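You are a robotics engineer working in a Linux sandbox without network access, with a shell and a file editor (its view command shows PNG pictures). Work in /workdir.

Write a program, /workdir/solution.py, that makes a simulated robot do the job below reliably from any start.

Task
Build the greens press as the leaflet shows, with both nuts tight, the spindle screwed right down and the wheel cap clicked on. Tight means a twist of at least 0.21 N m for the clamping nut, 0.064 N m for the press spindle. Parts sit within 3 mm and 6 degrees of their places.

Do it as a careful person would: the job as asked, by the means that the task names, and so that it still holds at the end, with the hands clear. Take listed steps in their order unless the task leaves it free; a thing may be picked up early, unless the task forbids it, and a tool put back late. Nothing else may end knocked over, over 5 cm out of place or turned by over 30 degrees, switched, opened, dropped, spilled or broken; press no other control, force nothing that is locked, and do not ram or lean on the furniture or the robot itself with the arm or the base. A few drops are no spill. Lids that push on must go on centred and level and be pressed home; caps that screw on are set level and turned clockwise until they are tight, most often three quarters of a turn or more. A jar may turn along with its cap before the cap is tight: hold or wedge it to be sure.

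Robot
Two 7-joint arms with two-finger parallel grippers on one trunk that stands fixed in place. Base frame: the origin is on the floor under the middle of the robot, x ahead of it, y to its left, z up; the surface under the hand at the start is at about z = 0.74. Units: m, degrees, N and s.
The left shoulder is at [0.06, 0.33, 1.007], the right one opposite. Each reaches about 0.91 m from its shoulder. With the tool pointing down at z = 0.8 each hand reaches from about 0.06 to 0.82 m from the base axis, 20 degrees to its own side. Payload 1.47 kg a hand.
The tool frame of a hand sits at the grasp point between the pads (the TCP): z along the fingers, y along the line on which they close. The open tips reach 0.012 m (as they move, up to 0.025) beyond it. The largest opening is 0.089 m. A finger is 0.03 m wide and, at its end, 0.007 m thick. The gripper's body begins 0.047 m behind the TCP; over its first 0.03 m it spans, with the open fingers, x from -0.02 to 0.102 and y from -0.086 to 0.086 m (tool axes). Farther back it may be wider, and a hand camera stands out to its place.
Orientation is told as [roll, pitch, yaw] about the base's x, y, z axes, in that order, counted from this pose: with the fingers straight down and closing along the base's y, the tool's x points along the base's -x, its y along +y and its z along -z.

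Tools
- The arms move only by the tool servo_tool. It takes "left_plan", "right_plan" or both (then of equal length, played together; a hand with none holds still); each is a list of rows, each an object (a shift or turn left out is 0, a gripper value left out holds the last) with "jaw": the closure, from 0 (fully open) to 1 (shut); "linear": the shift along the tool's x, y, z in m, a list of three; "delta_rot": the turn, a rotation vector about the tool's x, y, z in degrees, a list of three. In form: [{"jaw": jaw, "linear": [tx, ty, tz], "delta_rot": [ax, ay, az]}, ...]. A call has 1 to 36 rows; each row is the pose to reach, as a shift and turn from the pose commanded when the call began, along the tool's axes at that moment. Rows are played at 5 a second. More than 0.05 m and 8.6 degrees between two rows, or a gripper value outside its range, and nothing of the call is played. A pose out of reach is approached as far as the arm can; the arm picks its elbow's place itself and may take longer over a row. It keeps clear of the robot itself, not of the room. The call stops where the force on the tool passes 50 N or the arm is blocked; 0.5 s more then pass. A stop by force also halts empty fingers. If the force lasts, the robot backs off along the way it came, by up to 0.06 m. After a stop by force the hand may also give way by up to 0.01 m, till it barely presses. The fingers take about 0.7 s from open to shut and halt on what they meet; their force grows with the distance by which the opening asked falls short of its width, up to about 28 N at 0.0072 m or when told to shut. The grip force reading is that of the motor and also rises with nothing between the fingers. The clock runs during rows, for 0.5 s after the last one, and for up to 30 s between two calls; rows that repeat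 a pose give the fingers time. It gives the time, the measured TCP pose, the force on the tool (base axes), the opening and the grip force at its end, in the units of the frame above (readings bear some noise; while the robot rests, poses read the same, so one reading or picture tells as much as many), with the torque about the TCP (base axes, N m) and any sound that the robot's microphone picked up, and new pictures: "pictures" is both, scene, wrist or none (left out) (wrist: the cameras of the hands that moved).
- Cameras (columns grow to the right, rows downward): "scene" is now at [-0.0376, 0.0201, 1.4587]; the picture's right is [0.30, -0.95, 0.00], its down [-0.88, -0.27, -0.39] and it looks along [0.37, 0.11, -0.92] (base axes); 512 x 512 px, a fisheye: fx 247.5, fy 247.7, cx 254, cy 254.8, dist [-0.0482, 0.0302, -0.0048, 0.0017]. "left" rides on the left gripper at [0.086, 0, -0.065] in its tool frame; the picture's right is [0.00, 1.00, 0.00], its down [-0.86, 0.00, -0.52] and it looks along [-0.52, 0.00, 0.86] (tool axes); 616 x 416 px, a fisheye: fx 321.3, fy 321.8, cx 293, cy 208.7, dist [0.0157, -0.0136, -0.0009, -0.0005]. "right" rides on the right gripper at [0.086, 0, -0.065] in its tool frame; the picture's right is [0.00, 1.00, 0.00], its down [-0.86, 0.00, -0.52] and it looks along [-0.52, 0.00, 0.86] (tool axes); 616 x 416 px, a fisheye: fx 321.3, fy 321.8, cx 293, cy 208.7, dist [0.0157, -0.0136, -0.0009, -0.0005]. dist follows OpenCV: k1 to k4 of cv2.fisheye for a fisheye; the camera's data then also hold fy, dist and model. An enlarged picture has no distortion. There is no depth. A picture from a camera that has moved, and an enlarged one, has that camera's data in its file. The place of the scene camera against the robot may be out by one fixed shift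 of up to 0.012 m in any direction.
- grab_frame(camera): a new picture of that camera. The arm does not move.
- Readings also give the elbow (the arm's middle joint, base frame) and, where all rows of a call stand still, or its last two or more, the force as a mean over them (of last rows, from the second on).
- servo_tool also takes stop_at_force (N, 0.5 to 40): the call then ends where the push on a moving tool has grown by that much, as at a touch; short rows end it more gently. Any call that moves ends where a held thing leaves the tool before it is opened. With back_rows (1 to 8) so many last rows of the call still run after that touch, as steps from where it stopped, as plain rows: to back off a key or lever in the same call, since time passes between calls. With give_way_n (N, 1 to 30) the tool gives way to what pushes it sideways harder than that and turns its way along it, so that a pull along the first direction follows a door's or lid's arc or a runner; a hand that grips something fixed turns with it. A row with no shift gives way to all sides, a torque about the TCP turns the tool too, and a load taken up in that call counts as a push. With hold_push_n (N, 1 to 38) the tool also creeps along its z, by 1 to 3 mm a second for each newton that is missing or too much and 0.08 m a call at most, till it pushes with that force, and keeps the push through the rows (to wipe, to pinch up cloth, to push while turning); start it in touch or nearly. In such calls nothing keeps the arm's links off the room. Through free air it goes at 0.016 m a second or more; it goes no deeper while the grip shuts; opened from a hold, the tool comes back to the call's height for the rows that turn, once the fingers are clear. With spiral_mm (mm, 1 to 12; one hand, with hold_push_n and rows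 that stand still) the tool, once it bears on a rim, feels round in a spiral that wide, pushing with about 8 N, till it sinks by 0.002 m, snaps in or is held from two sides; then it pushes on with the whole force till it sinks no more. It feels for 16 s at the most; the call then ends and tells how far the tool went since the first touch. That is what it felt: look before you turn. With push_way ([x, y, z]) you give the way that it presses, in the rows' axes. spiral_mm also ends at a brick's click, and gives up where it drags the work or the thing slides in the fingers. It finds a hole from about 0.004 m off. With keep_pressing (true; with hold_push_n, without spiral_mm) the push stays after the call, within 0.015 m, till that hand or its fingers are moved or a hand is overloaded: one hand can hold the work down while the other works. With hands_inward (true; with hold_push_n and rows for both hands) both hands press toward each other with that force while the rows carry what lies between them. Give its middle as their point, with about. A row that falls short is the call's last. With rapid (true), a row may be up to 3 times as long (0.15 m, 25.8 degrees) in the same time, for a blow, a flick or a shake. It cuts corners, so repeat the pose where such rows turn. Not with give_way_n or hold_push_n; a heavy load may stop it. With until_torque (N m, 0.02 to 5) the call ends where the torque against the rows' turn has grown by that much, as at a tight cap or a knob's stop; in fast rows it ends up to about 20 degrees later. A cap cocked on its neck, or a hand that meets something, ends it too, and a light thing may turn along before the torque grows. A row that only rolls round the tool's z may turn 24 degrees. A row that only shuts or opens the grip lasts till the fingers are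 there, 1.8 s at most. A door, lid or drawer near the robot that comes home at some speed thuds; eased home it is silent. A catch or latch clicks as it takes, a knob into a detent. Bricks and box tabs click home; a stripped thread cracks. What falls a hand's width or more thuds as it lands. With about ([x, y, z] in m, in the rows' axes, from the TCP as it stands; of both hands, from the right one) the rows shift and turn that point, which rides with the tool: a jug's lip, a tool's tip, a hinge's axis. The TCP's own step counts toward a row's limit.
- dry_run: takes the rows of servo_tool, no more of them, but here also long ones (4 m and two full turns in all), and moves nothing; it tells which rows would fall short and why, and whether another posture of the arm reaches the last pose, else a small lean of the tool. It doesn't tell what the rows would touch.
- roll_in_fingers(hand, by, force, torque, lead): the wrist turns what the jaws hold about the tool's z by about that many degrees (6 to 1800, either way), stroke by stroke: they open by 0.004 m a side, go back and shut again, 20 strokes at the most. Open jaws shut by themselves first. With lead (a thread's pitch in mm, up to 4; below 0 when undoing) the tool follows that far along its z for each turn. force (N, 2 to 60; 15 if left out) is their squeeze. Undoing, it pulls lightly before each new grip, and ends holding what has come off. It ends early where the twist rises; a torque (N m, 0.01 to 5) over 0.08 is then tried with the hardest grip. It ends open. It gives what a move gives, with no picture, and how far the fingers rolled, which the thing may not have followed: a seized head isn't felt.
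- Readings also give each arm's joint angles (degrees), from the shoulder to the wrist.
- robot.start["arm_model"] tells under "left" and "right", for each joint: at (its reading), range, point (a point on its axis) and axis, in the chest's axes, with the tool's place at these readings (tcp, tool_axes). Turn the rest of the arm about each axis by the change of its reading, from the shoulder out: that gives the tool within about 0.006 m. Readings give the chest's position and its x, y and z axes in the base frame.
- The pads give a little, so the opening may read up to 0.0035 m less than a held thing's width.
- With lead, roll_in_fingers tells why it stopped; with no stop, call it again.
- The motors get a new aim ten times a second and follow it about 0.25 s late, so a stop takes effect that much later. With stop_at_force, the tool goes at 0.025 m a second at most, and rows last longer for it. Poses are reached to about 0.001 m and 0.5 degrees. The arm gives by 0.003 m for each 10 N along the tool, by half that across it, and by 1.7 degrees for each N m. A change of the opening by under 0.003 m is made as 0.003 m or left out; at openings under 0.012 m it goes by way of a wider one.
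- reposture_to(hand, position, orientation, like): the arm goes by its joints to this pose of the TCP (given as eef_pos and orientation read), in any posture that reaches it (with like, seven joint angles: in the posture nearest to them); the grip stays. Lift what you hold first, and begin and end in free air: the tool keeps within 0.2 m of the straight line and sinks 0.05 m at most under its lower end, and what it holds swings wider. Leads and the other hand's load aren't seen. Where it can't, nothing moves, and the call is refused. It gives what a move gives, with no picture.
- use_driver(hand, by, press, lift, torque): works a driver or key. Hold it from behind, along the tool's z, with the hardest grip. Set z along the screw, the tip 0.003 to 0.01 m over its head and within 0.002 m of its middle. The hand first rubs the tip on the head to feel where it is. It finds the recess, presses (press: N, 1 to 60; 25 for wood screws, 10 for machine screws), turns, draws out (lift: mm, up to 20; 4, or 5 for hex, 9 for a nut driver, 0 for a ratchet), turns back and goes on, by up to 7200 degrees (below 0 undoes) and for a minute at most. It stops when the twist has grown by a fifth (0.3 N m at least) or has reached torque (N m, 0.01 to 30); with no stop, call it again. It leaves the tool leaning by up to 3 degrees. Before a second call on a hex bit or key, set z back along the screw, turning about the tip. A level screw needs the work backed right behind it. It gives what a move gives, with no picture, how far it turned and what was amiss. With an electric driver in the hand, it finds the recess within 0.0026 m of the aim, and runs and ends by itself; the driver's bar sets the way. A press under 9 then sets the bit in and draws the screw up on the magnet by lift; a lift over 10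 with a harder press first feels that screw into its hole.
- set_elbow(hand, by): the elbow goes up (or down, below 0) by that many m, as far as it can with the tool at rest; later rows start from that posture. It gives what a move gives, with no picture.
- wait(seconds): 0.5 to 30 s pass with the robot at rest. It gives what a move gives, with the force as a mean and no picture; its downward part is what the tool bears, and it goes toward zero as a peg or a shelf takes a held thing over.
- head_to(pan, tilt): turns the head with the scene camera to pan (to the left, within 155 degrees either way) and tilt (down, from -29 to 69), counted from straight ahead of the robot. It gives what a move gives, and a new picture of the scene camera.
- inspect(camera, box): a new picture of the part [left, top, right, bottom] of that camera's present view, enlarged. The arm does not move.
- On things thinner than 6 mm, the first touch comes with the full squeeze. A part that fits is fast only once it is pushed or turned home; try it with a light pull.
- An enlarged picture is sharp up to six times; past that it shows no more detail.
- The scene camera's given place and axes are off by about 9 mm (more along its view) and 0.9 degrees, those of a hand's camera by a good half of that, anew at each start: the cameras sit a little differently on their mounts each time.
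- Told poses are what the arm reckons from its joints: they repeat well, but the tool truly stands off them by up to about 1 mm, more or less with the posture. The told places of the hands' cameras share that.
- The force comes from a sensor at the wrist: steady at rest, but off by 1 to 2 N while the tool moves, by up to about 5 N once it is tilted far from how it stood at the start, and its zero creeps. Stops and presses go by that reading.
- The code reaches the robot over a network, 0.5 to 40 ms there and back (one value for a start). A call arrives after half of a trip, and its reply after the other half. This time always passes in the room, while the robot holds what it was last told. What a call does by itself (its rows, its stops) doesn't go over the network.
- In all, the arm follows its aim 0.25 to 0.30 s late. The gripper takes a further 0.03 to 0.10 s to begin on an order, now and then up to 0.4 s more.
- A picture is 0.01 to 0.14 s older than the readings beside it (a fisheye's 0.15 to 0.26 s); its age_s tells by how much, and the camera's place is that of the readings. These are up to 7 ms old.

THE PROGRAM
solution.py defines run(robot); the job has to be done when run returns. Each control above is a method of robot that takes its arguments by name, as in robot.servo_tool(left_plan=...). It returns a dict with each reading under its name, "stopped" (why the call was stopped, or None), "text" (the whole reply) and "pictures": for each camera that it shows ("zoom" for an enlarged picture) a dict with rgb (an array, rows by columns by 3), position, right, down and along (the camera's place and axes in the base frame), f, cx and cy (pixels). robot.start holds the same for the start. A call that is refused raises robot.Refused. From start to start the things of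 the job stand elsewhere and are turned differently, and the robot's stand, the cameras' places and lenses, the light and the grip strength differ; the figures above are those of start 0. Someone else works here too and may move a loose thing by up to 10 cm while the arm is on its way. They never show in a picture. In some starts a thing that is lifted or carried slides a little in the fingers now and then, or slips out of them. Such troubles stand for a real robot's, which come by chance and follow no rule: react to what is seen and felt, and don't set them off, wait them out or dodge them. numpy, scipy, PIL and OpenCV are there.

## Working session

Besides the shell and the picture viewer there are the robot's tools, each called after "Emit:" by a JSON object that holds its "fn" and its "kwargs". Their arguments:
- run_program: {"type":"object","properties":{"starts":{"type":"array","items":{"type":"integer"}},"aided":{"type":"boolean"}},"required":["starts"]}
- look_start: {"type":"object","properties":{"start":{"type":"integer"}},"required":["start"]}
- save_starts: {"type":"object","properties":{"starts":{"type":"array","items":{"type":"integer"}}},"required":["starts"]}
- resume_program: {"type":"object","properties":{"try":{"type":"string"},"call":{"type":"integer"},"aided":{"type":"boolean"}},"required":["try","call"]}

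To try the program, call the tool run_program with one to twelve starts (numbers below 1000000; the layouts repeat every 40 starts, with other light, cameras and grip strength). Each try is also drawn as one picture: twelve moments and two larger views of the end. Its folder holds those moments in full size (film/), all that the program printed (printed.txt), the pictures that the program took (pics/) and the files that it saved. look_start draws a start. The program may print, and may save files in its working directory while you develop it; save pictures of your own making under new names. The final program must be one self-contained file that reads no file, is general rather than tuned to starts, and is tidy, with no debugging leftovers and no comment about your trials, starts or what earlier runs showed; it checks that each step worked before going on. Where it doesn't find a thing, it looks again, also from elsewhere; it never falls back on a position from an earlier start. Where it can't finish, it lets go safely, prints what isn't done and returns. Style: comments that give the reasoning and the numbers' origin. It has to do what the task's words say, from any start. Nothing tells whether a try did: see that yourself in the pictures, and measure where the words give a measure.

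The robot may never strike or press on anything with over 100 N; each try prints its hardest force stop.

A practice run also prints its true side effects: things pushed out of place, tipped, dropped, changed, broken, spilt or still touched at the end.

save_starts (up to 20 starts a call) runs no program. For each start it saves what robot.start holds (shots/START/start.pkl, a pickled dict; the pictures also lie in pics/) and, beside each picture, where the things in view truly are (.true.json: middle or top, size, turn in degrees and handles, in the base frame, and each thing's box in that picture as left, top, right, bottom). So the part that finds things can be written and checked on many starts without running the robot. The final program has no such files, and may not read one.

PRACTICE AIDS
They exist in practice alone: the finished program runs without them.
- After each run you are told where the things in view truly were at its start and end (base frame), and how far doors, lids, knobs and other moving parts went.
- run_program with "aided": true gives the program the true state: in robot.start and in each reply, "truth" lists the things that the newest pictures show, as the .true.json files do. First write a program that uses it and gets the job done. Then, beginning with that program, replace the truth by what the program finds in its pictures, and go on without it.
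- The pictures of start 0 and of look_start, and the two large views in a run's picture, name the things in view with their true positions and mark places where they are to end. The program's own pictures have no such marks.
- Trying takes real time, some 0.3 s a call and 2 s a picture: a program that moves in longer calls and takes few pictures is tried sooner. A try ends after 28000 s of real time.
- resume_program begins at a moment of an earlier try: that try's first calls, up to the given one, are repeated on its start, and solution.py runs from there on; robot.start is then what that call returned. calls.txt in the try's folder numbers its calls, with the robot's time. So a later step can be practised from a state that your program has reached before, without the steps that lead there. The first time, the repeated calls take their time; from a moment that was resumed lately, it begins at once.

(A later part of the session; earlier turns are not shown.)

```bash
cd /workdir; cat src/p8_job.py; cat src/p6_plan.py
```

```text
# --------------------------------------------------------------------------
# The job
# --------------------------------------------------------------------------

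class Step:
    """One part and its seat (mm, degrees) on a base. `mate` is what it has to be lined up with.

    The part is brought to `entry` mm above its seat; the rest of the way it is
    screwed or pressed. Or it is let go `drop` mm above its seat, and slides there."""

    def __init__(self, shape, z, x=0, yaw=0, base=STAND, mate=None, entry=0.0, drop=0.0):
        self.shape, self.base, self.mate = shape, base, mate
        self.seat, self.entry, self.drop = standing(x * MM, 0, z * MM, yaw), entry * MM, drop * MM


RODS = (ROD_X, -ROD_X)
# The leaflet's order. Each height is the sum of the parts' sizes below it.
# The rods thicken at 160 mm. A beam held by its middle jams there at the slightest tilt,
# while a free one finds its way; so it is let go just above, with both rods through it.
# The threads begin 7.6 mm (nut) and 9.3 mm (spindle) before their ends, as felt by the hand.
STEPS = [Step(DISH, 10), Step(TRIVET, 14, yaw=45), Step(CUP, 26), Step(PLATE, 30),
         *[Step(SLEEVE, 10, x, mate=STAND) for x in RODS],
         Step(BEAM, 120, drop=44),
         *[Step(SPACER, 132, x, mate=STAND) for x in RODS],
         Step(BUSH, 122, mate=BEAM),
         Step(BEAM, 148, drop=16),
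         *[Step(WASHER, 160, x, mate=STAND) for x in RODS],
         *[Step(NUT, 168, x, mate=STAND, entry=7.6) for x in RODS],
         Step(SPINDLE, 112, mate=BUSH, entry=9.3),
         Step(WHEEL, 67, base=SQUARED_SPINDLE),
         Step(CAP, 85, base=SQUARED_SPINDLE, mate=SQUARED_SPINDLE)]
# Pitch (mm) and twist (N m): about half as much again as the 0.21 and 0.064 that count as tight.
THREADS = {NUT: (1.25, 0.3), SPINDLE: (1.5, 0.1)}
FIRM = 38           # N: push fits take up to about 35
TRIES = 6


class Press(Workplace):
    def __init__(self, robot):
        super().__init__(robot)
        # One hand measures the stand and fits the parts, so that its errors cancel; the stand
        # is on the left. The other hand brings what that one can't reach.
        self.fitter = self.arms[1]
        self.fitted = []        # the stand and all that is on it

    def latest(self, shape):
        return next((thing for thing in reversed(self.fitted) if thing.shape is shape), None)

    def locate_stand(self):
        """Measure each rod from right above it. The fitted parts go with the stand."""
        self.fitted = self.fitted or self.find(STAND)
        arm, stand, rods = self.fitter, self.fitted[0], []
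        way = arm.outward(stand.pose[:3, 3])
        way += wrap(bearing(stand.pose[:3, 0]) - way, 180)
        for x in RODS:
            rod = carry(stand.pose, [(x * MM, 0, z * MM) for z in (155, 181, 215)])
            poses = [arm.raised(hand_pose(rod[2], way, 0, roll), self.things, MARGIN, OPEN)
                     for roll in (0, 10, -10, 20, -20)]
            self.go(arm, min(poses, key=arm.cost), OPEN)
            pose, support = self.measure([arm.close_up(rod[:2], 12 * MM)], stand, 8 * MM)
            if support < GLIMPSED:
                if self.fitted == [stand]:      # while it is bare, it can be sought like any part
                    self.forget(self.fitted.pop())
                raise Trouble("the stand's rods aren't where they were")
            rods.append(carry(pose, (x * MM, 0, 0)))
        change = standing(*np.mean(rods, axis=0), bearing(rods[0] - rods[1])) @ inverse(stand.pose)
        for thing in self.fitted:
            thing.pose = change @ thing.pose

    def locate_square(self, spindle):
        """Measure from two sides how the spindle's square has ended up."""
        arm, views, foot = self.fitter, [], spindle.pose[:3, 3]
        for way in (0, -100):
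            self.go(arm, hand_pose(foot + (0, 0, 0.125), arm.outward(foot) + way), OPEN)
            views.append(arm.close_up(foot + [(0, 0, 0.045), (0, 0, 0.095)], 20 * MM))
            views[-1].hidden_by = self.others(spindle)
        guess = search(views, SQUARED_SPINDLE, spindle.pose, 4 * MM, range(-45, 45, 3))
        pose, support = fit(views, SQUARED_SPINDLE, guess, [0.002, 0.002, 0.004, 0, 0, 3], 3 * MM)
        if support < GLIMPSED:
            raise Trouble("the spindle's square can't be made out")
        for _ in range(2):
            pose = pose @ turn("Z", edge_turn(views, SQUARED_SPINDLE, pose))
        spindle.shape, spindle.pose = SQUARED_SPINDLE, pose

    def upright_over(self, point):
        """The arm that can best point straight down at this point, and that pose."""
        def pose(arm):
            return hand_pose(point, arm.outward(point))

        arm = min(self.arms, key=lambda arm: arm.stretch(pose(arm)))
        if self.fitter.stretch(pose(self.fitter)) < LONGEST:
            arm = self.fitter
        return arm, arm.in_reach(pose(arm))

    def feel_top(self, part, seat, force=0):
        """Press on a part with the shut fingertips. Returns how far it then stands above its seat."""
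        arm, pose = self.upright_over(carry(seat, (0, 0, part.shape.height + tip_length(0))))
        above = arm.in_reach(arm.raised(pose, self.things, MARGIN, 0))
        self.go(arm, above, 0)
        arm.set_jaws(0)
        if force:
            arm.move(shift(z=-3 * MM) @ pose, 3 * MM, stop_at_force=TOUCH)
            for _ in range(2):
                arm.push(force)
            arm.move(shift(z=force * 0.3 * MM + 3 * MM) @ arm.pose)      # the arm gives by 0.3 mm a newton
        arm.move(shift(z=-5 * MM) @ pose, 2 * MM, stop_at_force=TOUCH)
        height = arm.pose[2, 3] - pose[2, 3]
        arm.move(above)
        return height

    def screw_down(self, part, seat):
        """Turn a nut or the spindle until it is tight, and feel that it is right down."""
        (pitch, torque), pinch = THREADS[part.shape], part.shape.pinches[0]
        height = pinch.low + tip_length(pinch.width)        # of the TCP above the part's underside
        arm, pose = self.upright_over(carry(part.pose, (0, 0, height)))
        self.go(arm, self.hover(arm, pose, part), OPEN)
        seen, support = self.measure([arm.close_up(part.points(), 10 * MM)], part, 3 * MM, 30)
        if support > SEEN:
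            pose[:2, 3] = seen[:2, 3]
        arm.set_jaws(pinch.width + 18 * MM)
        for _ in range(TRIES):      # a call makes about three turns, and there are six or seven
            arm.move(pose, 5 * MM, stop_at_force=2 * TOUCH)
            stopped = arm.read(self.robot.roll_in_fingers(
                hand=arm.side, by=1800, force=15, torque=torque, lead=pitch))
            pose[2, 3] = max(arm.pose[2, 3], seat[2, 3] + height)
            part.pose = frame(pose[:3, 3] - (0, 0, height), seat[:3, :3])
            if stopped:
                break
        arm.move(self.hover(arm, arm.pose, part), 0.015)
        if "torque" not in (stopped or ""):
            raise Trouble(f"the {part.shape.name} doesn't get tight: {stopped}")
        if abs(gap := self.feel_top(part, part.pose) + part.pose[2, 3] - seat[2, 3]) > 2.5 * MM:
            raise Trouble(f"the {part.shape.name} is tight {gap / MM:.0f} mm above its seat")

    def bring(self, step, goal):
        """Move a part of the step's kind until it is seen to be at the goal. Returns it."""
        # A part that nothing guides is put down again if it is half the allowed 3 mm off.
        guided, puts = step.mate or step.drop or step.base is not STAND, 0
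        for _ in range(2 * TRIES):
            # A part that has slipped out may have landed just where it was to go.
            part = min(self.find(step.shape, [goal]), key=lambda part: np.linalg.norm((part.pose - goal)[:3, 3]))
            miss = as_step(inverse(goal) @ part.pose)
            miss[2] -= np.clip(miss[2], -step.entry, 0)     # it may be partly screwed in already
            askew = abs(wrap(miss[5], step.shape.period)) if step.shape is TRIVET else 0
            near = np.linalg.norm(miss[:3]) < (4 if guided else min(2.6, 1.4 + 0.2 * puts)) * MM
            if near and max(askew, lean(part.pose)) < 3:
                return part
            moves = lean(part.pose) < 1 and plan_move(part, goal, [self.fitter], self.things, SLANTS_TO_FIT)
            if not moves:
                self.bring_closer(part, goal, self.fitter)
            elif self.sight(pick := moves[0]):
                self.take(pick)
                seat = moves[1].pose @ inverse(pick.hold)
                self.put_on(self.fitter, seat, pick.opening, self.latest(step.mate), step.drop)
                puts += 1
        raise Trouble(f"the {step.shape.name} doesn't come to rest at its place")

    def fit_part(self, step):
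        if step.shape in (DISH, BEAM):
            self.locate_stand()
        seat = self.latest(step.base).pose @ step.seat
        part = self.bring(step, shift(z=step.entry) @ seat)
        if step.shape in THREADS:
            self.screw_down(part, seat)
        if step.shape is NUT and (first := self.latest(NUT)):
            self.screw_down(first, first.pose)      # the second nut may have drawn the beams further down
        if step.shape is SPINDLE:
            self.locate_square(part)
        if step.shape is BUSH and (gap := self.feel_top(part, seat, FIRM)) > 2.5 * MM:
            raise Trouble(f"the bush stands {gap / MM:.0f} mm proud")
        if step.shape is CAP:
            self.feel_top(part, seat, FIRM)
            if not any("snap" in sound for arm in self.arms for sound in arm.heard):
                raise Trouble("the wheel cap didn't click")
        if step.shape is not SPINDLE:
            part.pose = seat
        self.loose.remove(part)
        self.fitted.append(part)

    def insist(self, action, *arguments):
        """Do something; after a mishap, clear up and try again."""
        for tries in range(TRIES):
            try:
                if tries:
                    self.recover()
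                return action(*arguments)
            except (Trouble, self.robot.Refused) as trouble:
                print(f"Mishap: {trouble}.")
        raise Trouble("it went wrong too often")

    def hands_off(self):
        self.recover()
        for arm in self.arms:
            self.park(arm)


def run(robot):
    press, steps = Press(robot), list(STEPS)
    try:
        press.insist(press.take_stock)
        while steps:
            press.insist(press.fit_part, steps[0])
            del steps[0]
        print("The press is built.")
    except Trouble:
        print("Not done: " + ", ".join(step.shape.name for step in steps) + ".")
    try:
        press.insist(press.hands_off)
    except Trouble:
        print("The hands could not be moved clear.")
# --------------------------------------------------------------------------
# Choosing how to hold a part
# --------------------------------------------------------------------------

PAD = 15 * MM           # half the width of a finger
SLANTS = (0, 10, 20, 30, 40, 50, -15, -30)      # of the fingers against a part that stays upright
SLANTS_TO_FIT = (0, 10, 20, 30, -15, -30)       # a steep hand is surer when it has to push
ANY_SLANT = range(-120, 121, 10)


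class Grasp:
    """One way for an arm to hold a part. `hold` is the tool's pose in the part's frame."""

    def __init__(self, arm, thing, pinch, spin, slant, roomy):
        self.arm, self.thing, self.pinch, self.spin, self.roomy = arm, thing, pinch, spin, roomy
        self.opening = pinch.width + pinch.play + (16 if roomy else 8) * MM
        # Slanted pads reach down only with a corner, so a low part is taken near that corner.
        tool, tip = hand_pose((0, 0, 0), 0, slant), tip_length(pinch.width)
        aside = -np.clip(slant / 30, -1, 1) * max(0, PAD - 1.2 * pinch.bite) * (abs(slant) < 55)
        contact = carry(tool, (aside, 0, tip - pinch.bite))
        lowest = carry(tool, [(-PAD, 0, tip), (PAD, 0, tip)])[:, 2].min()
        self.hold = (turn("Z", spin) @ pinch.base
                     @ shift(pinch.at[0] - contact[0], pinch.at[1], pinch.low - lowest) @ tool)
        self.pose = thing.pose @ self.hold
        self.clear = None

    def cost(self):
        lopsided, shallow = abs(self.pinch.at[0]) / 0.05, max(0, 1 - self.pinch.bite / 0.008)
        return (self.arm.cost(self.pose) + self.arm.failures(self.pose)
                + lopsided + shallow + (0 if self.roomy else 0.5))

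    def fits(self, things):
        """Whether the hand has room here, open and shut, and can rise from here with the part."""
        if self.clear is None:
            wide, shut = (self.arm.balls(self.pose, width) for width in (self.opening, self.pinch.width))
            both = np.vstack([wide, shut])
            both[both[:, 3] > 20 * MM, 3] += (10 if self.roomy else 0) * MM     # all but the fingers
            hand = self.pinch.width, self.thing.shape, inverse(self.hold)
            self.clear = (all(clearance(wide + (0, 0, rise, 0), [self.thing]) > 0.5 * MM
                              and clearance(both + (0, 0, rise, 0), things) > 0.5 * MM
                              for rise in (0, 0.02, 0.04, 0.07, 0.1))
                          and np.isfinite(self.arm.strain(self.arm.raised(self.pose, things, MARGIN, *hand))))
        return self.clear


def plan_move(part, goal, arms, things, slants):
    """The easiest pair of grasps (pick, place) that takes a part to the goal pose, or None."""
    shape, there = part.shape, Thing(part.shape, goal)
    things = [thing for thing in things if thing is not part]
    upright = lean(part.pose) < 20 and lean(goal) < 20
    pairs = []
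    pinches = shape.pinches[:1] if upright and shape in (SPINDLE, SLEEVE) else shape.pinches
    for arm, pinch, roomy in product(arms, pinches, (True, False)):
        for slant in (0,) if lean(pinch.base) else slants if upright else ANY_SLANT:
            picks, places = ([(cost, grasp) for spin in pinch.spins if np.isfinite(
                cost := (grasp := Grasp(arm, thing, pinch, spin, slant, roomy)).cost())]
                for thing in (part, there))
            # The part's symmetry lets it be put down turned by any multiple of its period.
            period = max(1, shape.period)
            pairs += [(a + b, pick, place) for (a, pick), (b, place) in product(picks, places)
                      if (pick.spin - place.spin) % period == 0]
    pairs.sort(key=lambda pair: pair[0])
    return next(((pick, place) for _, pick, place in pairs if pick.fits(things) and place.fits(things)), None)


def plan_transfer(part, spots, arms, things):
    """The grasp that takes a part to one of these spots, and the pose in which it ends; or None."""
    for spot in spots:
        if moves := plan_move(part, spot, arms, things, SLANTS):
            return moves[0], moves[1].pose @ inverse(moves[0].hold)
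    # What can't be stood up from where it lies is laid down nearer, pointing a better way.
    for spot in spots:
        options = []
        for rest, yaw in product((*part.shape.rests, *part.shape.falls), range(0, 360, 45)):
            between = Thing(part.shape, spot @ turn("Z", yaw) @ rest)
            if (20 < lean(rest) < 160 and between.gap(things) > 0.01
                    and (then := plan_move(between, spot, arms, things, SLANTS))
                    and (first := plan_move(part, between.pose, arms, things, SLANTS))):
                options.append(first + then)
        if options:
            pick, place, *_ = min(options, key=lambda grasps: sum(grasp.cost() for grasp in grasps))
            return pick, place.pose @ inverse(pick.hold)
    return None


def way_back(shape):
    """The shift by which the fingers draw back from a part that is to fall over."""
    return shift(z=-0.04 - 1.4 * shape.radius)


def any_pinches(part):
    """Grips for a part that none of its own can get at: across any bit of it, from any side."""
    points = sorted(part.points()[:12], key=lambda point: np.linalg.norm(point - part.middle()))[:4]
    floor = part.foot()[2] + 1.5 * MM
    return [Pinch(8, 0, 5, every=360, play=play,
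                  base=inverse(part.pose) @ standing(x, y, max(z - 8 * MM, floor), way))
            for (x, y, z), way, play in product(points, range(0, 360, 20), (20, 45))]


def plan_tumble(part, pinches, spots, arms, things):
    """The grasp that turns an overturned part furthest toward upright, and where to let it go; or None.

    So close to the table the hand can turn by little more than a right angle. That is enough:
    let go a few mm up, the part drops onto its side or its foot, whichever is nearer.
    A slender part wouldn't stay up, so it is only laid down elsewhere."""
    shape, options = part.shape, []
    wanted = lean(shape.rests[0] if shape is SPINDLE else part.pose if shape is SLEEVE else np.eye(4))
    slopes = np.array(list(product(range(-35, 76, 10), (0, -20, 20, -35, 35))))      # tilt and roll
    tools = np.array([hand_pose((0, 0, 0), 0, *slope) for slope in slopes])
    awkward = np.abs(slopes - (20, 0)) @ (1 / 70, 1 / 30)
    for arm, pinch, slant, roomy in product(arms, pinches, range(-30, 71, 10), (True, False)):
        balls = hand_balls(pinch.width)
        lowest = (tools[:, 2, :3] @ balls[:, :3].T - balls[:, 3]).min(axis=1)
        for spin in pinch.spins:
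            pick = Grasp(arm, part, pinch, spin, slant, roomy)
            if np.isfinite(cost := pick.cost()):
                # For each slope of the hand: how the part leans, and how far it is from the table.
                up = (tools @ inverse(pick.hold))[:, 2]
                leans = np.degrees(np.arccos(np.clip(up[:, 2], -1, 1)))
                drops = np.maximum(0, (up[:, :3] @ shape.body.T).min(axis=1) + up[:, 3] - lowest + 2 * MM)
                costs = np.maximum(10, np.abs(leans - wanted)) / 15 + drops / (4 * MM) + awkward
                options += [(cost + costs[i], pick, tools[i], drops[i]) for i in np.argsort(costs)[:3]]
    for _, pick, tool, drop in sorted(options, key=lambda option: option[0]):
        if pick.fits(things):
            arm, foot = pick.arm, Thing(shape, tool @ inverse(pick.hold)).foot()
            poses = [spot @ standing(0, 0, drop, way) @ shift(*-foot) @ tool
                     for spot in spots for way in range(0, 360, 20)]
            for pose in sorted(poses, key=lambda pose: arm.cost(pose) + arm.failures(pose)):
                end = Thing(shape, pose @ inverse(pick.hold))
                if all(np.isfinite(arm.cost(stop)) and clearance(arm.balls(stop, pick.opening), things) > 0
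                       for stop in (pose, pose @ way_back(shape))) and end.gap(things) > 0.01:
                    return pick, end.pose
    return None
```

```bash
cd /workdir; cat src/p5_arm.py; cat dev/h_base.py dev/h_job.py dev/h_drop.py dev/lg.sh
```

```text
# --------------------------------------------------------------------------
# The arms
# --------------------------------------------------------------------------

OPEN = 0.089            # the largest opening
FLIP = turn("X", 180)   # from upright axes to those of a tool that points down
UPPER_ARM, FOREARM = 0.298, 0.351       # from the arm model
REACH = 0.92            # from a shoulder to the fingertips
SHORTEST, LONGEST = 0.26, 0.642     # shoulder to wrist: folded and stretched, with a reserve
MOST_ROLL = 110         # of the forearm; beyond that the wrist would rather bend backward, and wind up
MARGIN = 0.02           # kept from everything on the way; the arm cuts corners by half of that
CRUISE = TABLE + 0.16   # an empty hand goes above any loose part, in case one has been moved


class Trouble(Exception):
    """A step went wrong; it may be tried again."""


def hand_pose(position, camera_way, tilt=0.0, roll=0.0):
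    """A tool pose, told by the bearing from the fingers to the hand camera.

    A positive tilt swings the fingers toward that bearing, which lifts the camera."""
    return shift(*position) @ turn("ZYX", camera_way, -tilt, roll) @ FLIP


class Arm:
    def __init__(self, robot, side):
        self.robot, self.side = robot, side
        self.sign = 1 if side == "left" else -1
        self.shoulder = np.array([0.06, 0.33 * self.sign, 1.007])
        self.heard = []                         # the sounds that came with its moves
        self.read(robot.start)
        self.lens = View(robot.start["pictures"][side])
        self.mount = inverse(self.pose) @ self.lens.told
        self.fix = np.eye(4)                    # from the told camera pose to the true one
        self.table_hue = None                   # as this camera sees it
        self.misses = []                        # the poses in which something went wrong
        self.load, self.grip = None, None       # the thing held, and its pose in the tool's frame
        self.held_width = 0.0                   # the opening when it was gripped
        self.grip_support = 0.0                 # how well a picture then matched that pose

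    def read(self, reply):
        """Take in the readings of a reply. Returns why the arm stopped early, if it did."""
        roll, pitch, yaw = reply[self.side + "_orientation"]
        self.pose = (shift(*reply[self.side + "_eef_pos"]) @ turn("ZYX", yaw, pitch, roll)
                     @ turn("Y", 180))
        self.width = reply[self.side + "_width"]
        self.force = np.array(reply[self.side + "_contact_force"])
        self.joints = np.array(reply[self.side + "_joint angles"])
        self.reply = reply
        self.heard += [line for line in reply["text"].splitlines() if line.startswith("heard")]
        return reply["stopped"]

    # ---- reach

    def wrist(self, pose):
        """The wrist's centre: 247 mm behind the TCP and 76 mm inward (from the arm model)."""
        along = pose[:3, 2]
        flange = pose[:3, 3] - 0.247 * along
        inward = -heading(self.outward(flange))
        inward -= along * np.dot(inward, along)
        return flange + 0.076 * inward / (np.linalg.norm(inward) + 1e-9)

    def outward(self, point):
        return bearing(np.asarray(point) - self.shoulder)

    def stretch(self, pose):
        return float(np.linalg.norm(self.wrist(pose) - self.shoulder))

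    def in_reach(self, pose):
        """The pose, with the fingers swung outward by a few degrees if the arm is too short otherwise."""
        axis = heading(self.outward(pose[:3, 3]) - 90)
        leaned = (frame(pose[:3, 3], (small(np.r_[0, 0, 0, axis * angle]) @ pose)[:3, :3]) for angle in range(10))
        return next((pose for pose in leaned if self.stretch(pose) < LONGEST), pose)

    def wrist_joints(self, pose):
        """How far the forearm rolls, the wrist bends and the hand twists, with the elbow up."""
        span = self.wrist(pose) - self.shoulder
        stretch = np.linalg.norm(span)
        # The forearm's axis dips under the line from shoulder to wrist.
        dip = 0.22 + np.arccos(min(1, (stretch ** 2 + FOREARM ** 2 - UPPER_ARM ** 2) / (2 * stretch * FOREARM)))
        forearm = turn("ZY", bearing(span), np.degrees(dip - np.arcsin(span[2] / stretch)))[:3, :3]
        ahead, aside, up = pose[:3, 2] @ forearm
        bend = np.degrees(np.arccos(ahead))
        if bend < 15:       # an almost straight wrist does without the roll, as the elbow gives way
            return 0, bend, abs(bearing(forearm[:, 2] @ pose[:3, :3]))
        return abs(bearing((-up, aside))), bend, abs(bearing(forearm[:, 0] @ pose[:3, :3]))

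    def strain(self, pose):
        """How awkward a pose is, from about 0 (easy) to 3; infinite if it is out of reach."""
        stretch = self.stretch(pose)
        if not SHORTEST < stretch < LONGEST:
            return np.inf
        roll, bend, twist = self.wrist_joints(pose)
        if roll > MOST_ROLL or twist > 150:     # the joints end at 175 degrees, and the elbow may stand aside
            return np.inf
        return (twist / 150) ** 2 + max(0, stretch - 0.59) / 0.04 + max(0, 20 - bend) / 40

    def cost(self, pose):
        """The strain, plus a penalty for a hand that doesn't point down."""
        _, tilt, roll = np.abs(self.angles(pose))
        return np.inf if max(tilt, roll) > 75 else self.strain(pose) + tilt / 70 + roll / 30

    def failures(self, pose):
        """How often things went wrong within 15 mm and 30 degrees of this pose, at any height."""
        return sum(apart(pose, miss) < 15 * MM and np.abs(pose - miss)[:3, :3].max() < 0.5 for miss in self.misses)

    def failed(self, pose, what):
        """The trouble to raise; next time another way is preferred."""
        self.misses.append(pose)
        return Trouble(what)

    def bulk(self):
        """The hand as it is now, in the terms that `balls` takes."""
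        return (self.width,) if self.load is None else (self.width, self.load.shape, self.grip)

    def balls(self, pose, opening, shape=None, grip=None):
        """Balls that fill the hand, the forearm and the load, in the base frame."""
        wrist = self.wrist(pose)
        parts = [carry_balls(pose, hand_balls(opening)),
                 [(*wrist + (self.shoulder - wrist) * share, 0.06) for share in (0, 0.15, 0.3, 0.45)]]
        if shape is not None:
            parts.append(np.c_[carry(pose @ grip, shape.body), np.zeros(len(shape.body))])
        return np.vstack(parts)

    # ---- paths

    def angles(self, pose):
        """Camera bearing, tilt and roll. The last joint is at mid range with the
        camera pointing outward, so the bearing is counted from there."""
        axes, middle = pose @ FLIP, self.outward(pose[:3, 3])
        tilt, roll = np.degrees([np.arcsin(np.clip(axes[2, 0], -1, 1)), np.arctan2(axes[2, 1], axes[2, 2])])
        return np.array([middle + wrap(bearing(axes[:3, 0]) - middle), tilt, roll])

    def line(self, start, end, step=0.03):
        """Rows from one pose to another; a row may be 50 mm and 8.6 degrees long."""
        a, b = self.angles(start), self.angles(end)
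        count = int(max(1, np.ceil(np.linalg.norm(end[:3, 3] - start[:3, 3]) / step),
                        np.ceil(np.abs(b - a).sum() / 7)))
        return [hand_pose(start[:3, 3] + (end[:3, 3] - start[:3, 3]) * i / count,
                          *(a + (b - a) * i / count)) for i in range(1, count + 1)]

    def raised(self, pose, things, margin, *hand):
        """The pose lifted until the hand (opening, load, grip) is clear of everything."""
        balls, lift = self.balls(pose, *hand), 0.0
        while (gap := clearance(balls + (0, 0, lift, 0), things)) < margin:
            lift += max(margin - gap, 4 * MM)
        return shift(z=lift) @ pose

    def route(self, goal, things, *hand):
        """Rows that lead to the goal over whatever is in the way, or None.

        Far out the arm can neither rise nor turn much, so it may draw in first. And a tilted
        hand may have to point down while it turns, or the forearm would roll over."""
        def drawn_in(pose, limit, most):
            excess = np.linalg.norm((pose[:3, 3] - self.shoulder)[:2]) - limit
            way, *slopes = self.angles(pose)
            return hand_pose(pose[:3, 3] - max(0, excess) * heading(self.outward(pose[:3, 3])),
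                             way, *np.clip(slopes, -most, most))

        for limit, most in product((1.0, 0.66, 0.58, 0.5, 0.42), (90, 10)):
            stops = [self.pose, drawn_in(self.pose, limit, most), drawn_in(goal, limit, most), goal]
            path = [self.pose] + [pose for a, b in zip(stops, stops[1:]) if not np.allclose(a, b)
                                 for pose in self.line(a, b)]
            gone = np.r_[0, np.cumsum([apart(a, b) for a, b in zip(path, path[1:])])]
            left, first, last = gone[-1] - gone, self.pose[2, 3], goal[2, 3]
            if len(hand) > 1:       # a load goes low, so that it comes to no harm if it falls
                level = np.max([first - gone, last - left, np.full(len(path), min(first, last))], axis=0)
            else:
                level = np.maximum(np.linspace(first, last, len(path)),
                                   np.minimum(np.minimum(first + gone, last + left), CRUISE))
            path = [shift(z=z - pose[2, 3]) @ pose for z, pose in zip(level, path)]
            lifts = np.array([self.raised(pose, things, MARGIN, *hand)[2, 3] for pose in path]) - level
            # Be up one row before each obstacle, and don't dive between two of them.
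            needs = maximum_filter1d(np.where(lifts > 0, level + lifts, 0), 3)
            level = np.maximum(level, np.minimum(np.maximum.accumulate(needs),
                                                 np.maximum.accumulate(needs[::-1])[::-1]))
            path = [self.pose, *(self.in_reach(shift(z=z - pose[2, 3]) @ pose) for z, pose in zip(level, path)), goal]
            rows = [pose for a, b in zip(path, path[1:]) if not np.allclose(a, b, atol=1e-5)
                    for pose in self.line(a, b, 0.04)]
            if all(self.stretch(pose) < LONGEST + 4 * MM
                   and (most < 90 or self.wrist_joints(pose)[0] < MOST_ROLL + 5) for pose in rows):
                return rows + [goal]
        return None

    # ---- moving

    def play(self, poses, opening=None, **options):
        """Run through these poses. Returns why the arm stopped early, if it did.

        Rows are counted from the measured pose, so that no error is carried along."""
        while poses:
            steps = []
            for pose in poses[:36]:     # a call takes 36 rows, and turns of under half a circle
                steps.append(as_step(inverse(self.pose) @ pose))
                if np.linalg.norm(steps[-1][3:]) > 150:
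                    break
            rows = [{"linear": s[:3].tolist(), "delta_rot": s[3:].tolist()} for s in steps]
            if opening is not None:
                rows[0]["jaw"] = float(np.clip(1 - opening / OPEN, 0, 1))
            if stopped := self.read(self.robot.servo_tool(**{self.side + "_plan": rows}, **options)):
                return stopped
            last, poses = poses[len(rows) - 1], poses[len(rows):]
            miss = np.abs(as_step(inverse(last) @ self.pose))
            if poses and (miss[:3].max() > 5 * MM or miss[3:].sum() > 1.5):
                return "the arm fell short"
        return None

    def move(self, target, step=0.03, **options):
        rows = self.line(self.pose, target, step)
        return self.play(rows + rows[-1:], **options)

    def set_jaws(self, opening):
        self.play([self.pose], opening)

    def push(self, force, **options):
        """Press straight down with this force."""
        return self.play([self.pose] * 5, hold_push_n=force, push_way=(-self.pose[2, :3]).tolist(), **options)

    def holds(self, pinch):
        """Whether the opening fits this grip; the pads give by up to 3.5 mm."""
        return max(pinch.width - 4.5 * MM, 0.5 * MM) < self.width < pinch.width + pinch.play + 4 * MM

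    def lost_load(self):
        return self.width < self.held_width - 3 * MM

    def travel(self, goal, things, opening=None):
        """Go to a pose in free air, over whatever stands between."""
        hand = (max(self.width, opening or 0), *self.bulk()[1:])
        rows = self.route(goal, [thing for thing in things if thing is not self.load], *hand)
        if rows is None:
            raise self.failed(goal, f"the {self.side} hand finds no way")
        stopped = self.play(rows, opening)
        if not stopped and np.linalg.norm(self.pose[:3, 3] - goal[:3, 3]) > 2 * MM:
            stopped = self.move(goal)
        if self.load is not None and self.lost_load():
            raise Trouble(f"the {self.load.shape.name} has slipped out")
        if stopped or np.linalg.norm(self.pose[:3, 3] - goal[:3, 3]) > 5 * MM:
            raise self.failed(goal, f"the {self.side} hand didn't arrive: {stopped}")
        # The elbow drifts sideways as the hand turns, and in the end a shoulder joint would run out.
        if abs(self.joints[2]) > 40:
            self.read(self.robot.set_elbow(hand=self.side, by=0.2))

    def twisted(self):
        """Whether the shoulder has flipped over, which leaves its joints close to their ends."""
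        return abs(self.joints[2]) > 80

    def untwist(self):
        """Go to the same pose with the elbow up and the shoulder's joints near their middles."""
        self.read(self.robot.reposture_to(
            hand=self.side, position=self.reply[self.side + "_eef_pos"],
            orientation=self.reply[self.side + "_orientation"], like=[0, 25, 0, 85, 0, 80, 0]))

    def unwind(self):
        """Roll the last joint to the middle of its range; a pure roll may take 24 degrees a row."""
        angle = self.joints[6] * self.sign
        count = int(abs(angle) / 20) + 1
        self.play([self.pose @ turn("Z", angle * (i + 1) / count) for i in range(count)])

    # ---- seeing

    def view(self, picture):
        return View(picture, self.fix, carry_balls(self.pose, hand_balls(self.width)))

    def settle(self):
        """A picture is a quarter of a second old, and then the arm was still up to 1 mm short."""
        self.read(self.robot.wait(seconds=0.5))

    def picture(self):
        self.settle()
        return self.view(self.robot.grab_frame(camera=self.side)["pictures"][self.side])

    def close_up(self, points, margin):
        """A picture of these points and a margin round them, enlarged as far as they fit into it."""
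        self.lens.pose = self.pose @ self.mount @ self.fix
        pixels = self.lens.pixels(points)
        size = np.array(self.lens.rgb.shape[1::-1])
        low, high = np.clip(pixels.min(0), 0, size), np.clip(pixels.max(0), 0, size)
        # A sixfold enlargement is the most that adds detail.
        half = max((high - low).max() / 2 + margin * self.lens.scale(points.mean(0)), size[0] / 12)
        if half > 0.45 * size[1]:
            return self.picture()
        middle = np.clip((low + high) / 2, half, size - half)
        box = [int(v) for v in np.r_[middle - half, middle + half]]
        self.settle()
        return self.view(self.robot.inspect(camera=self.side, box=box)["pictures"]["zoom"])



# ---------------- dev harness
import pickle,time,os,traceback,sys
np.set_printoptions(precision=4,suppress=True,linewidth=200)
_print=print
def print(*a,**k):
    with open('log.txt','a') as f: _print(*a,file=f)
def say(*a): _print(*a); print(*a)
STEP_T=[time.time()]; STEP_LIMIT=1e9
class Spy:
    def __init__(s,r,verbose=0): s.r=r; s.start=r.start; s.Refused=r.Refused; s.n=0; s.verbose=verbose; s.jmax=np.zeros(7); s.truth=None
    def __getattr__(s,name):
        f=getattr(s.r,name)
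        def g(**k):
            if time.time()-STEP_T[0]>STEP_LIMIT: say('STEP TIMEOUT'); raise KeyboardInterrupt
            rep=f(**k); s.n+=1
            if rep.get('truth'): s.truth=rep['truth']
            for side in ('left','right'):
                if side+'_joint angles' in rep: s.jmax=np.maximum(s.jmax,np.abs(rep[side+'_joint angles']))
            if name not in ('grab_frame','inspect','wait','set_elbow') and (s.verbose or rep.get('stopped') or 'reach' in rep['text'] or 'hold_push_n' in k or name!='servo_tool'):
                side=k.get('hand') or ('left' if 'left_plan' in k else 'right')
                extra=[l for l in rep['text'].split('\n') if not l.startswith(('left_','right_','t:','chest','head pan','left joints allow','right joints allow'))]
                print('   #%d %s %s'%(s.n,name[:5],side[0]),{a:b for a,b in k.items() if 'plan' not in a and a not in('push_way','hand')},'z%.1f'%((rep.get(side+'_eef_pos',[0,0,TABLE])[2]-TABLE)*1e3),'F',rep.get(side+'_contact_force'),'w',rep.get(side+'_width'),' | '.join(extra).replace('the commanded pose now lies on the row\'s line, as far along as the tool got','').replace('the force on the tool changed by as much as was asked','FORCE').replace('hand out of reach, approached as far as the arm can','SHORT')[:330],rep.get(side+'_joint angles') if 'reach' in rep['text'] else '')
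            return rep
        return g
PICS=[0]
def draw(view,items,name):
    im=view.rgb.copy()
    for shape,pose in items:
        p,w=view.edges(shape,pose)
        if not len(p): continue
        px,n=view.outline(inverse(view.pose)@pose,p,w); off,cl=view.nearest_edges(px,n,3)
        for q,o,c in zip(px,off,cl): cv2.circle(im,(int(q[0]*16),int(q[1]*16)),16,(0,255,0) if c>.2 and abs(o)<1.5 else (255,0,255),-1,cv2.LINE_AA,4)
    PICS[0]+=1; cv2.putText(im,'%d %s'%(PICS[0],name),(4,18),0,.6,(255,255,0),2)
    cv2.imwrite('o%03d.jpg'%PICS[0],im[...,::-1])
def packv(v): return {k:x for k,x in v.__dict__.items() if k not in('tone','colours','hidden_by','open')}
def unpackv(d):
    v=View.__new__(View); v.__dict__.update(d); v.tone=cv2.GaussianBlur(np.log(v.rgb.astype(np.float32)+30),(0,0),.8); v.hidden_by=[]
    v.correct(inverse(v.told)@v.pose); return v
SHAPES={v.name:v for v in list(globals().values()) if isinstance(v,Shape) and v is not SQUARED_SPINDLE}
LOOKS=[]; CALL=None
def mm(a,b):
    d=np.r_[(a[:3,3]-b[:3,3])*1e3,Rotation.from_matrix(a[:3,:3]@b[:3,:3].T).as_rotvec(degrees=True)]
    return '[%.1f %.1f %.1f|%.1f %.1f %.1f]'%tuple(d)
_measure=Workplace.measure
def measure(self,views,thing,*a,**k):
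    pose,sup=_measure(self,views,thing,*a,**k); who=sys._getframe(1).f_code.co_name
    for view in views:
        draw(view,[(thing.shape,pose)],who+' %.2f'%sup)
        LOOKS.append((PICS[0],who,packv(view),thing.shape.name,thing.pose,pose,sup,[(t.shape.name,t.pose) for t in view.hidden_by]))
    print('  o%d %s %s %s %.2f'%(PICS[0],who,thing.shape.name.split()[-1],mm(pose,thing.pose),sup))
    return pose,sup
Workplace.measure=measure
_feel=Workplace.feel_load
def feel(self,arm,view):
    g=arm.pose@arm.grip; r=_feel(self,arm,view)
    if r: print('    SLID',mm(arm.pose@arm.grip,g),'%.2f w%.1f'%(arm.grip_support,arm.width*1e3)); draw(view,[(arm.load.shape,arm.load.pose)],'slid')
    return r
Workplace.feel_load=feel
_cal=calibrate
def calibrate(views,thing,span):
    r=_cal(views,thing,span); print('  cal',thing.shape.name,as_step(r[0]),mm(r[1],thing.pose),r[2]); return r
def save_state(w,tag,extra=None):
    d=dict(n=w.robot.n,things=[(t.shape.name,t.pose,t in w.loose) for t in w.things],fix=[a.fix for a in w.arms],aim=[a.table_hue for a in w.arms],strays=[s.name for s in w.strays],rounds=w.rounds,extra=extra,
           load=[(w.things.index(a.load),a.grip,a.held_width,a.grip_support) if a.load is not None else None for a in w.arms],mount=[a.mount for a in w.arms],lens=[packv(a.lens) for a in w.arms])
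    pickle.dump(d,open('state_%s.pkl'%tag,'wb')); print('STATE',tag,'call',w.robot.n)
    if w.survey is not None and not os.path.exists('survey.pkl'): pickle.dump([packv(v) for v in w.survey.views],open('survey.pkl','wb'))
def load_state(cls,robot,folder,tag):
    d=pickle.load(open('/workdir/runs/%s/state_%s.pkl'%(folder,tag),'rb'))
    st=dict(robot.start); st['pictures']=pickle.load(open('/workdir/shots/0/start.pkl','rb'))['pictures']
    if 'left_eef_pos' not in st: st.update({k:v for k,v in robot.wait(seconds=.5).items() if k!='pictures'}); d['n']+=1
    robot.start=st; w=cls(robot); robot.n=CALL or d["n"]
    w.things=[Thing(SHAPES[n],p) for n,p,_ in d['things']]; w.loose=[t for t,(_,_,l) in zip(w.things,d['things']) if l]
    for a,f,aim,l,m,le in zip(w.arms,d['fix'],d['aim'],d['load'],d['mount'],d['lens']):
        a.fix,a.mount,a.lens,a.table_hue=f,m,unpackv(le),aim
        if l: a.load,a.grip,a.held_width,a.grip_support=w.things[l[0]],*l[1:]
    w.survey=Survey([unpackv(v) for v in pickle.load(open('/workdir/runs/%s/survey.pkl'%folder,'rb'))])
    w.strays={SHAPES[n] for n in d.get('strays',())}; w.rounds=d.get('rounds',0)
    for a in w.arms:
        if a.table_hue is None: a.table_hue=np.median([v.table_hue() for v in w.survey.views],axis=0)
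    return w,d['extra']

RESUME=None      # (folder, tag)
STOP_AFTER=None
_run=run
T0=time.time()
def save_press(w,tag):
    save_state(w,tag,[w.things.index(t) for t in w.fitted])
    if w.survey is not None: pickle.dump([packv(v) for v in w.survey.views],open('survey%d.pkl'%w.rounds,'wb')) if not os.path.exists('survey%d.pkl'%w.rounds) else None
_fit_part=Press.fit_part
def fit_part(self,step):
    i=STEPS.index(step); print('=== step',i,step.shape.name,'t%.0f'%(time.time()-T0),'call',self.robot.n)
    _fit_part(self,step); save_press(self,'%d'%i); STEP_T[0]=time.time()
    if STOP_AFTER==i: raise KeyboardInterrupt
Press.fit_part=fit_part
_take_stock=Press.take_stock
def take_stock(self):
    if RESUME: return
    _take_stock(self); save_press(self,'s')
    if STOP_AFTER=='s': raise KeyboardInterrupt
Press.take_stock=take_stock
_pick_out=Workplace.pick_out
def pick_out(self,shape,least):
    if not os.path.exists('survey%d.pkl'%self.rounds): pickle.dump([packv(v) for v in self.survey.views],open('survey%d.pkl'%self.rounds,'wb'))
    n=len(self.things); _pick_out(self,shape,least)
    t=self.things[n] if len(self.things)>n else None
    print('  found',shape.name,(t.pose[:3,3].round(3),round(lean(t.pose)),round(bearing(t.pose[:3,2] if lean(t.pose)>5 else t.pose[:3,0]))) if t else None,' '.join('%.2f'%s for s in DET[0][:3]))
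Workplace.pick_out=pick_out
DET=[[]]; _detect=Survey.detect
def detect(self,*a):
    r=_detect(self,*a); DET[0]=[s for s,_ in r]; return r
Survey.detect=detect
def pp(p): return '(%.3f %.3f z%.0f lean%.0f b%.0f)'%(p[0,3],p[1,3],(p[2,3]-TABLE)*1e3,lean(p),bearing(p[:3,2] if 5<lean(p)<175 else p[:3,0]))
def pm(t): m=t.middle(); return '(%.3f %.3f z%.0f lean%.0f b%.0f)'%(m[0],m[1],(m[2]-TABLE)*1e3,lean(t.pose),bearing(t.pose[:3,2] if 5<lean(t.pose)<175 else t.pose[:3,0]))
def tru(w,shape,near):
    t=w.robot.truth or []; t=t.get('things',[]) if isinstance(t,dict) else t
    t=[x for x in t if x['name']==shape.name]
    if not t: return ''
    x=min(t,key=lambda x:np.linalg.norm(np.array(x['centre'])-near))
    return 'TRUE (%.3f %.3f z%.0f tilt%s yaw%s)'%(x['centre'][0],x['centre'][1],(x['centre'][2]-TABLE)*1e3,x['tilt'],x['yaw'])
_sight=Workplace.sight
def sight(self,g):
    print(' pick',g.thing.shape.name,g.arm.side,pm(g.thing),g.arm.angles(g.pose).round(),'w%.0f'%(g.pinch.width*1e3),'roomy' if g.roomy else 'tight','t%.0f'%(time.time()-T0),'call',self.robot.n)
    r=_sight(self,g)
    if not r: print('   not as expected',pm(g.thing))
    return r
Workplace.sight=sight
_sd=Workplace.set_down
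def set_down(self,arm,spot,opening,tumble=False):
    print(' set down',pp(spot),arm.angles(spot@inverse(arm.grip)).round(),'TUMBLE' if tumble else ''); return _sd(self,arm,spot,opening,tumble)
Workplace.set_down=set_down
_bc=Workplace.bring_closer
def bring_closer(self,part,seat,arm):
    if lean(part.pose)>1 and part.shape is not SPINDLE: save_press(self,'c%d'%self.robot.n)
    return _bc(self,part,seat,arm)
Workplace.bring_closer=bring_closer
EXAMS=[]; _identify=identify; WP=[None]
def identify(views,shape,foot,hue,others):
    t=time.time(); r,sup=_identify(views,shape,foot,hue,others)
    for v in views: draw(v,[(shape,r)],'ident %s %.2f'%(shape.name,sup))
    tr=tru(WP[0],shape,foot)
    pickle.dump((shape.name,foot,hue,r,tr,[packv(v) for v in views],[(t.shape.name,t.pose) for t in others]),open('exam%03d.pkl'%PICS[0],'wb'))
    print('  o%d IDENT %s at %s -> %.2f'%(PICS[0],shape.name.split()[1],foot.round(3),sup),pm(Thing(shape,r)),tr,'%.0fs'%(time.time()-t)); return r,sup
_ex=Workplace.examine
def examine(self,part,least):
    WP[0]=self; r=_ex(self,part,least)
    if not r: print('   examine: no')
    return r
Workplace.examine=examine
_wd=Workplace.detect
def wdetect(self,shape,*stray):
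    t=time.time(); r=_wd(self,shape,*stray)
    if stray:
        save_press(self,'h%d'%self.rounds)
        print('  HUNT',shape.name,'%.0fs'%(time.time()-t),'round',self.rounds,' '.join('%.2f%s'%(s,pm(x)) for s,x in r[:5]))
    return r
Workplace.detect=wdetect
DROP=0.0; DROP_ONLY=None; DROPS=[0]; MAXDROPS=99
RNG=np.random.default_rng()
_play=Arm.play
def play(self,poses,opening=None,**k):
    if (self.load is not None and sys._getframe(1).f_code.co_name=='travel' and len(poses)>2 and DROPS[0]<MAXDROPS and RNG.random()<DROP
            and (DROP_ONLY is None or self.load.shape.name in DROP_ONLY) and sys._getframe(4).f_code.co_name not in ('put_aside',) and self.load.shape.name not in DROPPED[-2:]):
        n=int(RNG.integers(1,min(13,len(poses)))); name=self.load.shape.name; DROPPED.append(name); DROPS[0]+=1
        rows=[as_step(inverse(self.pose)@p) for p in poses[:n+2]]
        rows=[{'linear':s[:3].tolist(),'delta_rot':s[3:].tolist()} for s in rows]; rows[n-1]['jaw']=float(np.clip(1-(self.width+.012)/OPEN,0,1))
        self.read(self.robot.servo_tool(**{self.side+'_plan':rows}))
        print('DROP',name,'row',n,pm(Thing(self.load.shape,self.pose@self.grip)))
        self.robot.wait(seconds=1); _play(self,[self.pose],0); return 'test drop'
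    return _play(self,poses,opening,**k)
DROPPED=[]
Arm.play=play
_ls=Press.locate_stand
def locate_stand(self):
    _ls(self); p=self.fitted[0].pose; print('  stand',p[:2,3],'%.2f'%bearing(p[:3,0]))
Press.locate_stand=locate_stand
_ft=Press.feel_top
def feel_top(self,part,seat,force=0):
    r=_ft(self,part,seat,force); print('  top',part.shape.name,'%.1f (seat %.1f)'%(r*1e3,(seat[2,3]-TABLE)*1e3)); return r
Press.feel_top=feel_top
_bring=Press.bring
def bring(self,step,goal):
    p=_bring(self,step,goal); print('  off',mm(p.pose,goal)); return p
Press.bring=bring
_fit=fit
def fit(views,shape,guess,*a):
    r=_fit(views,shape,guess,*a)
    if shape is SQUARED_SPINDLE and len(views)==2:
        for v in views: draw(v,[(shape,r[0])],'square')
        print('  o%d square z%.1f yaw %.1f %.2f'%(PICS[0],(r[0][2,3]-TABLE)*1e3,bearing(r[0][:3,0]),r[1]))
    return r
_T=Trouble.__init__
def _tr(self,*a): _T(self,*a); say('TROUBLE',*a)
Trouble.__init__=_tr
def run(robot):
    global Press,STEPS
    robot=Spy(robot); box=[]
    try:
        if RESUME:
            w,ex=load_state(Press,robot,*RESUME); w.fitted=[w.things[i] for i in ex]
            if len(ex)>16: w.fitted[16].shape=SQUARED_SPINDLE
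            n=max(0,len(ex)-1)
            w.insist(w.take_stock)
            for step in STEPS[n:]: w.insist(w.fit_part,step)
            w.insist(w.hands_off)
        else: _run(robot)
    except KeyboardInterrupt: pass
    except Exception: say(traceback.format_exc())
    say('calls',robot.n,'t%.0f'%(time.time()-T0),'jmax',robot.jmax.round()); pickle.dump(LOOKS,open('looks.pkl','wb'))

DROP=0.16; STEP_LIMIT=1500
#!/bin/bash
# filtered log of a run
grep -v "found\|STATE\|Mishap\| cal \|repos\|examine: no" /workdir/runs/$1/log.txt | cut -c1-${2:-170}
```

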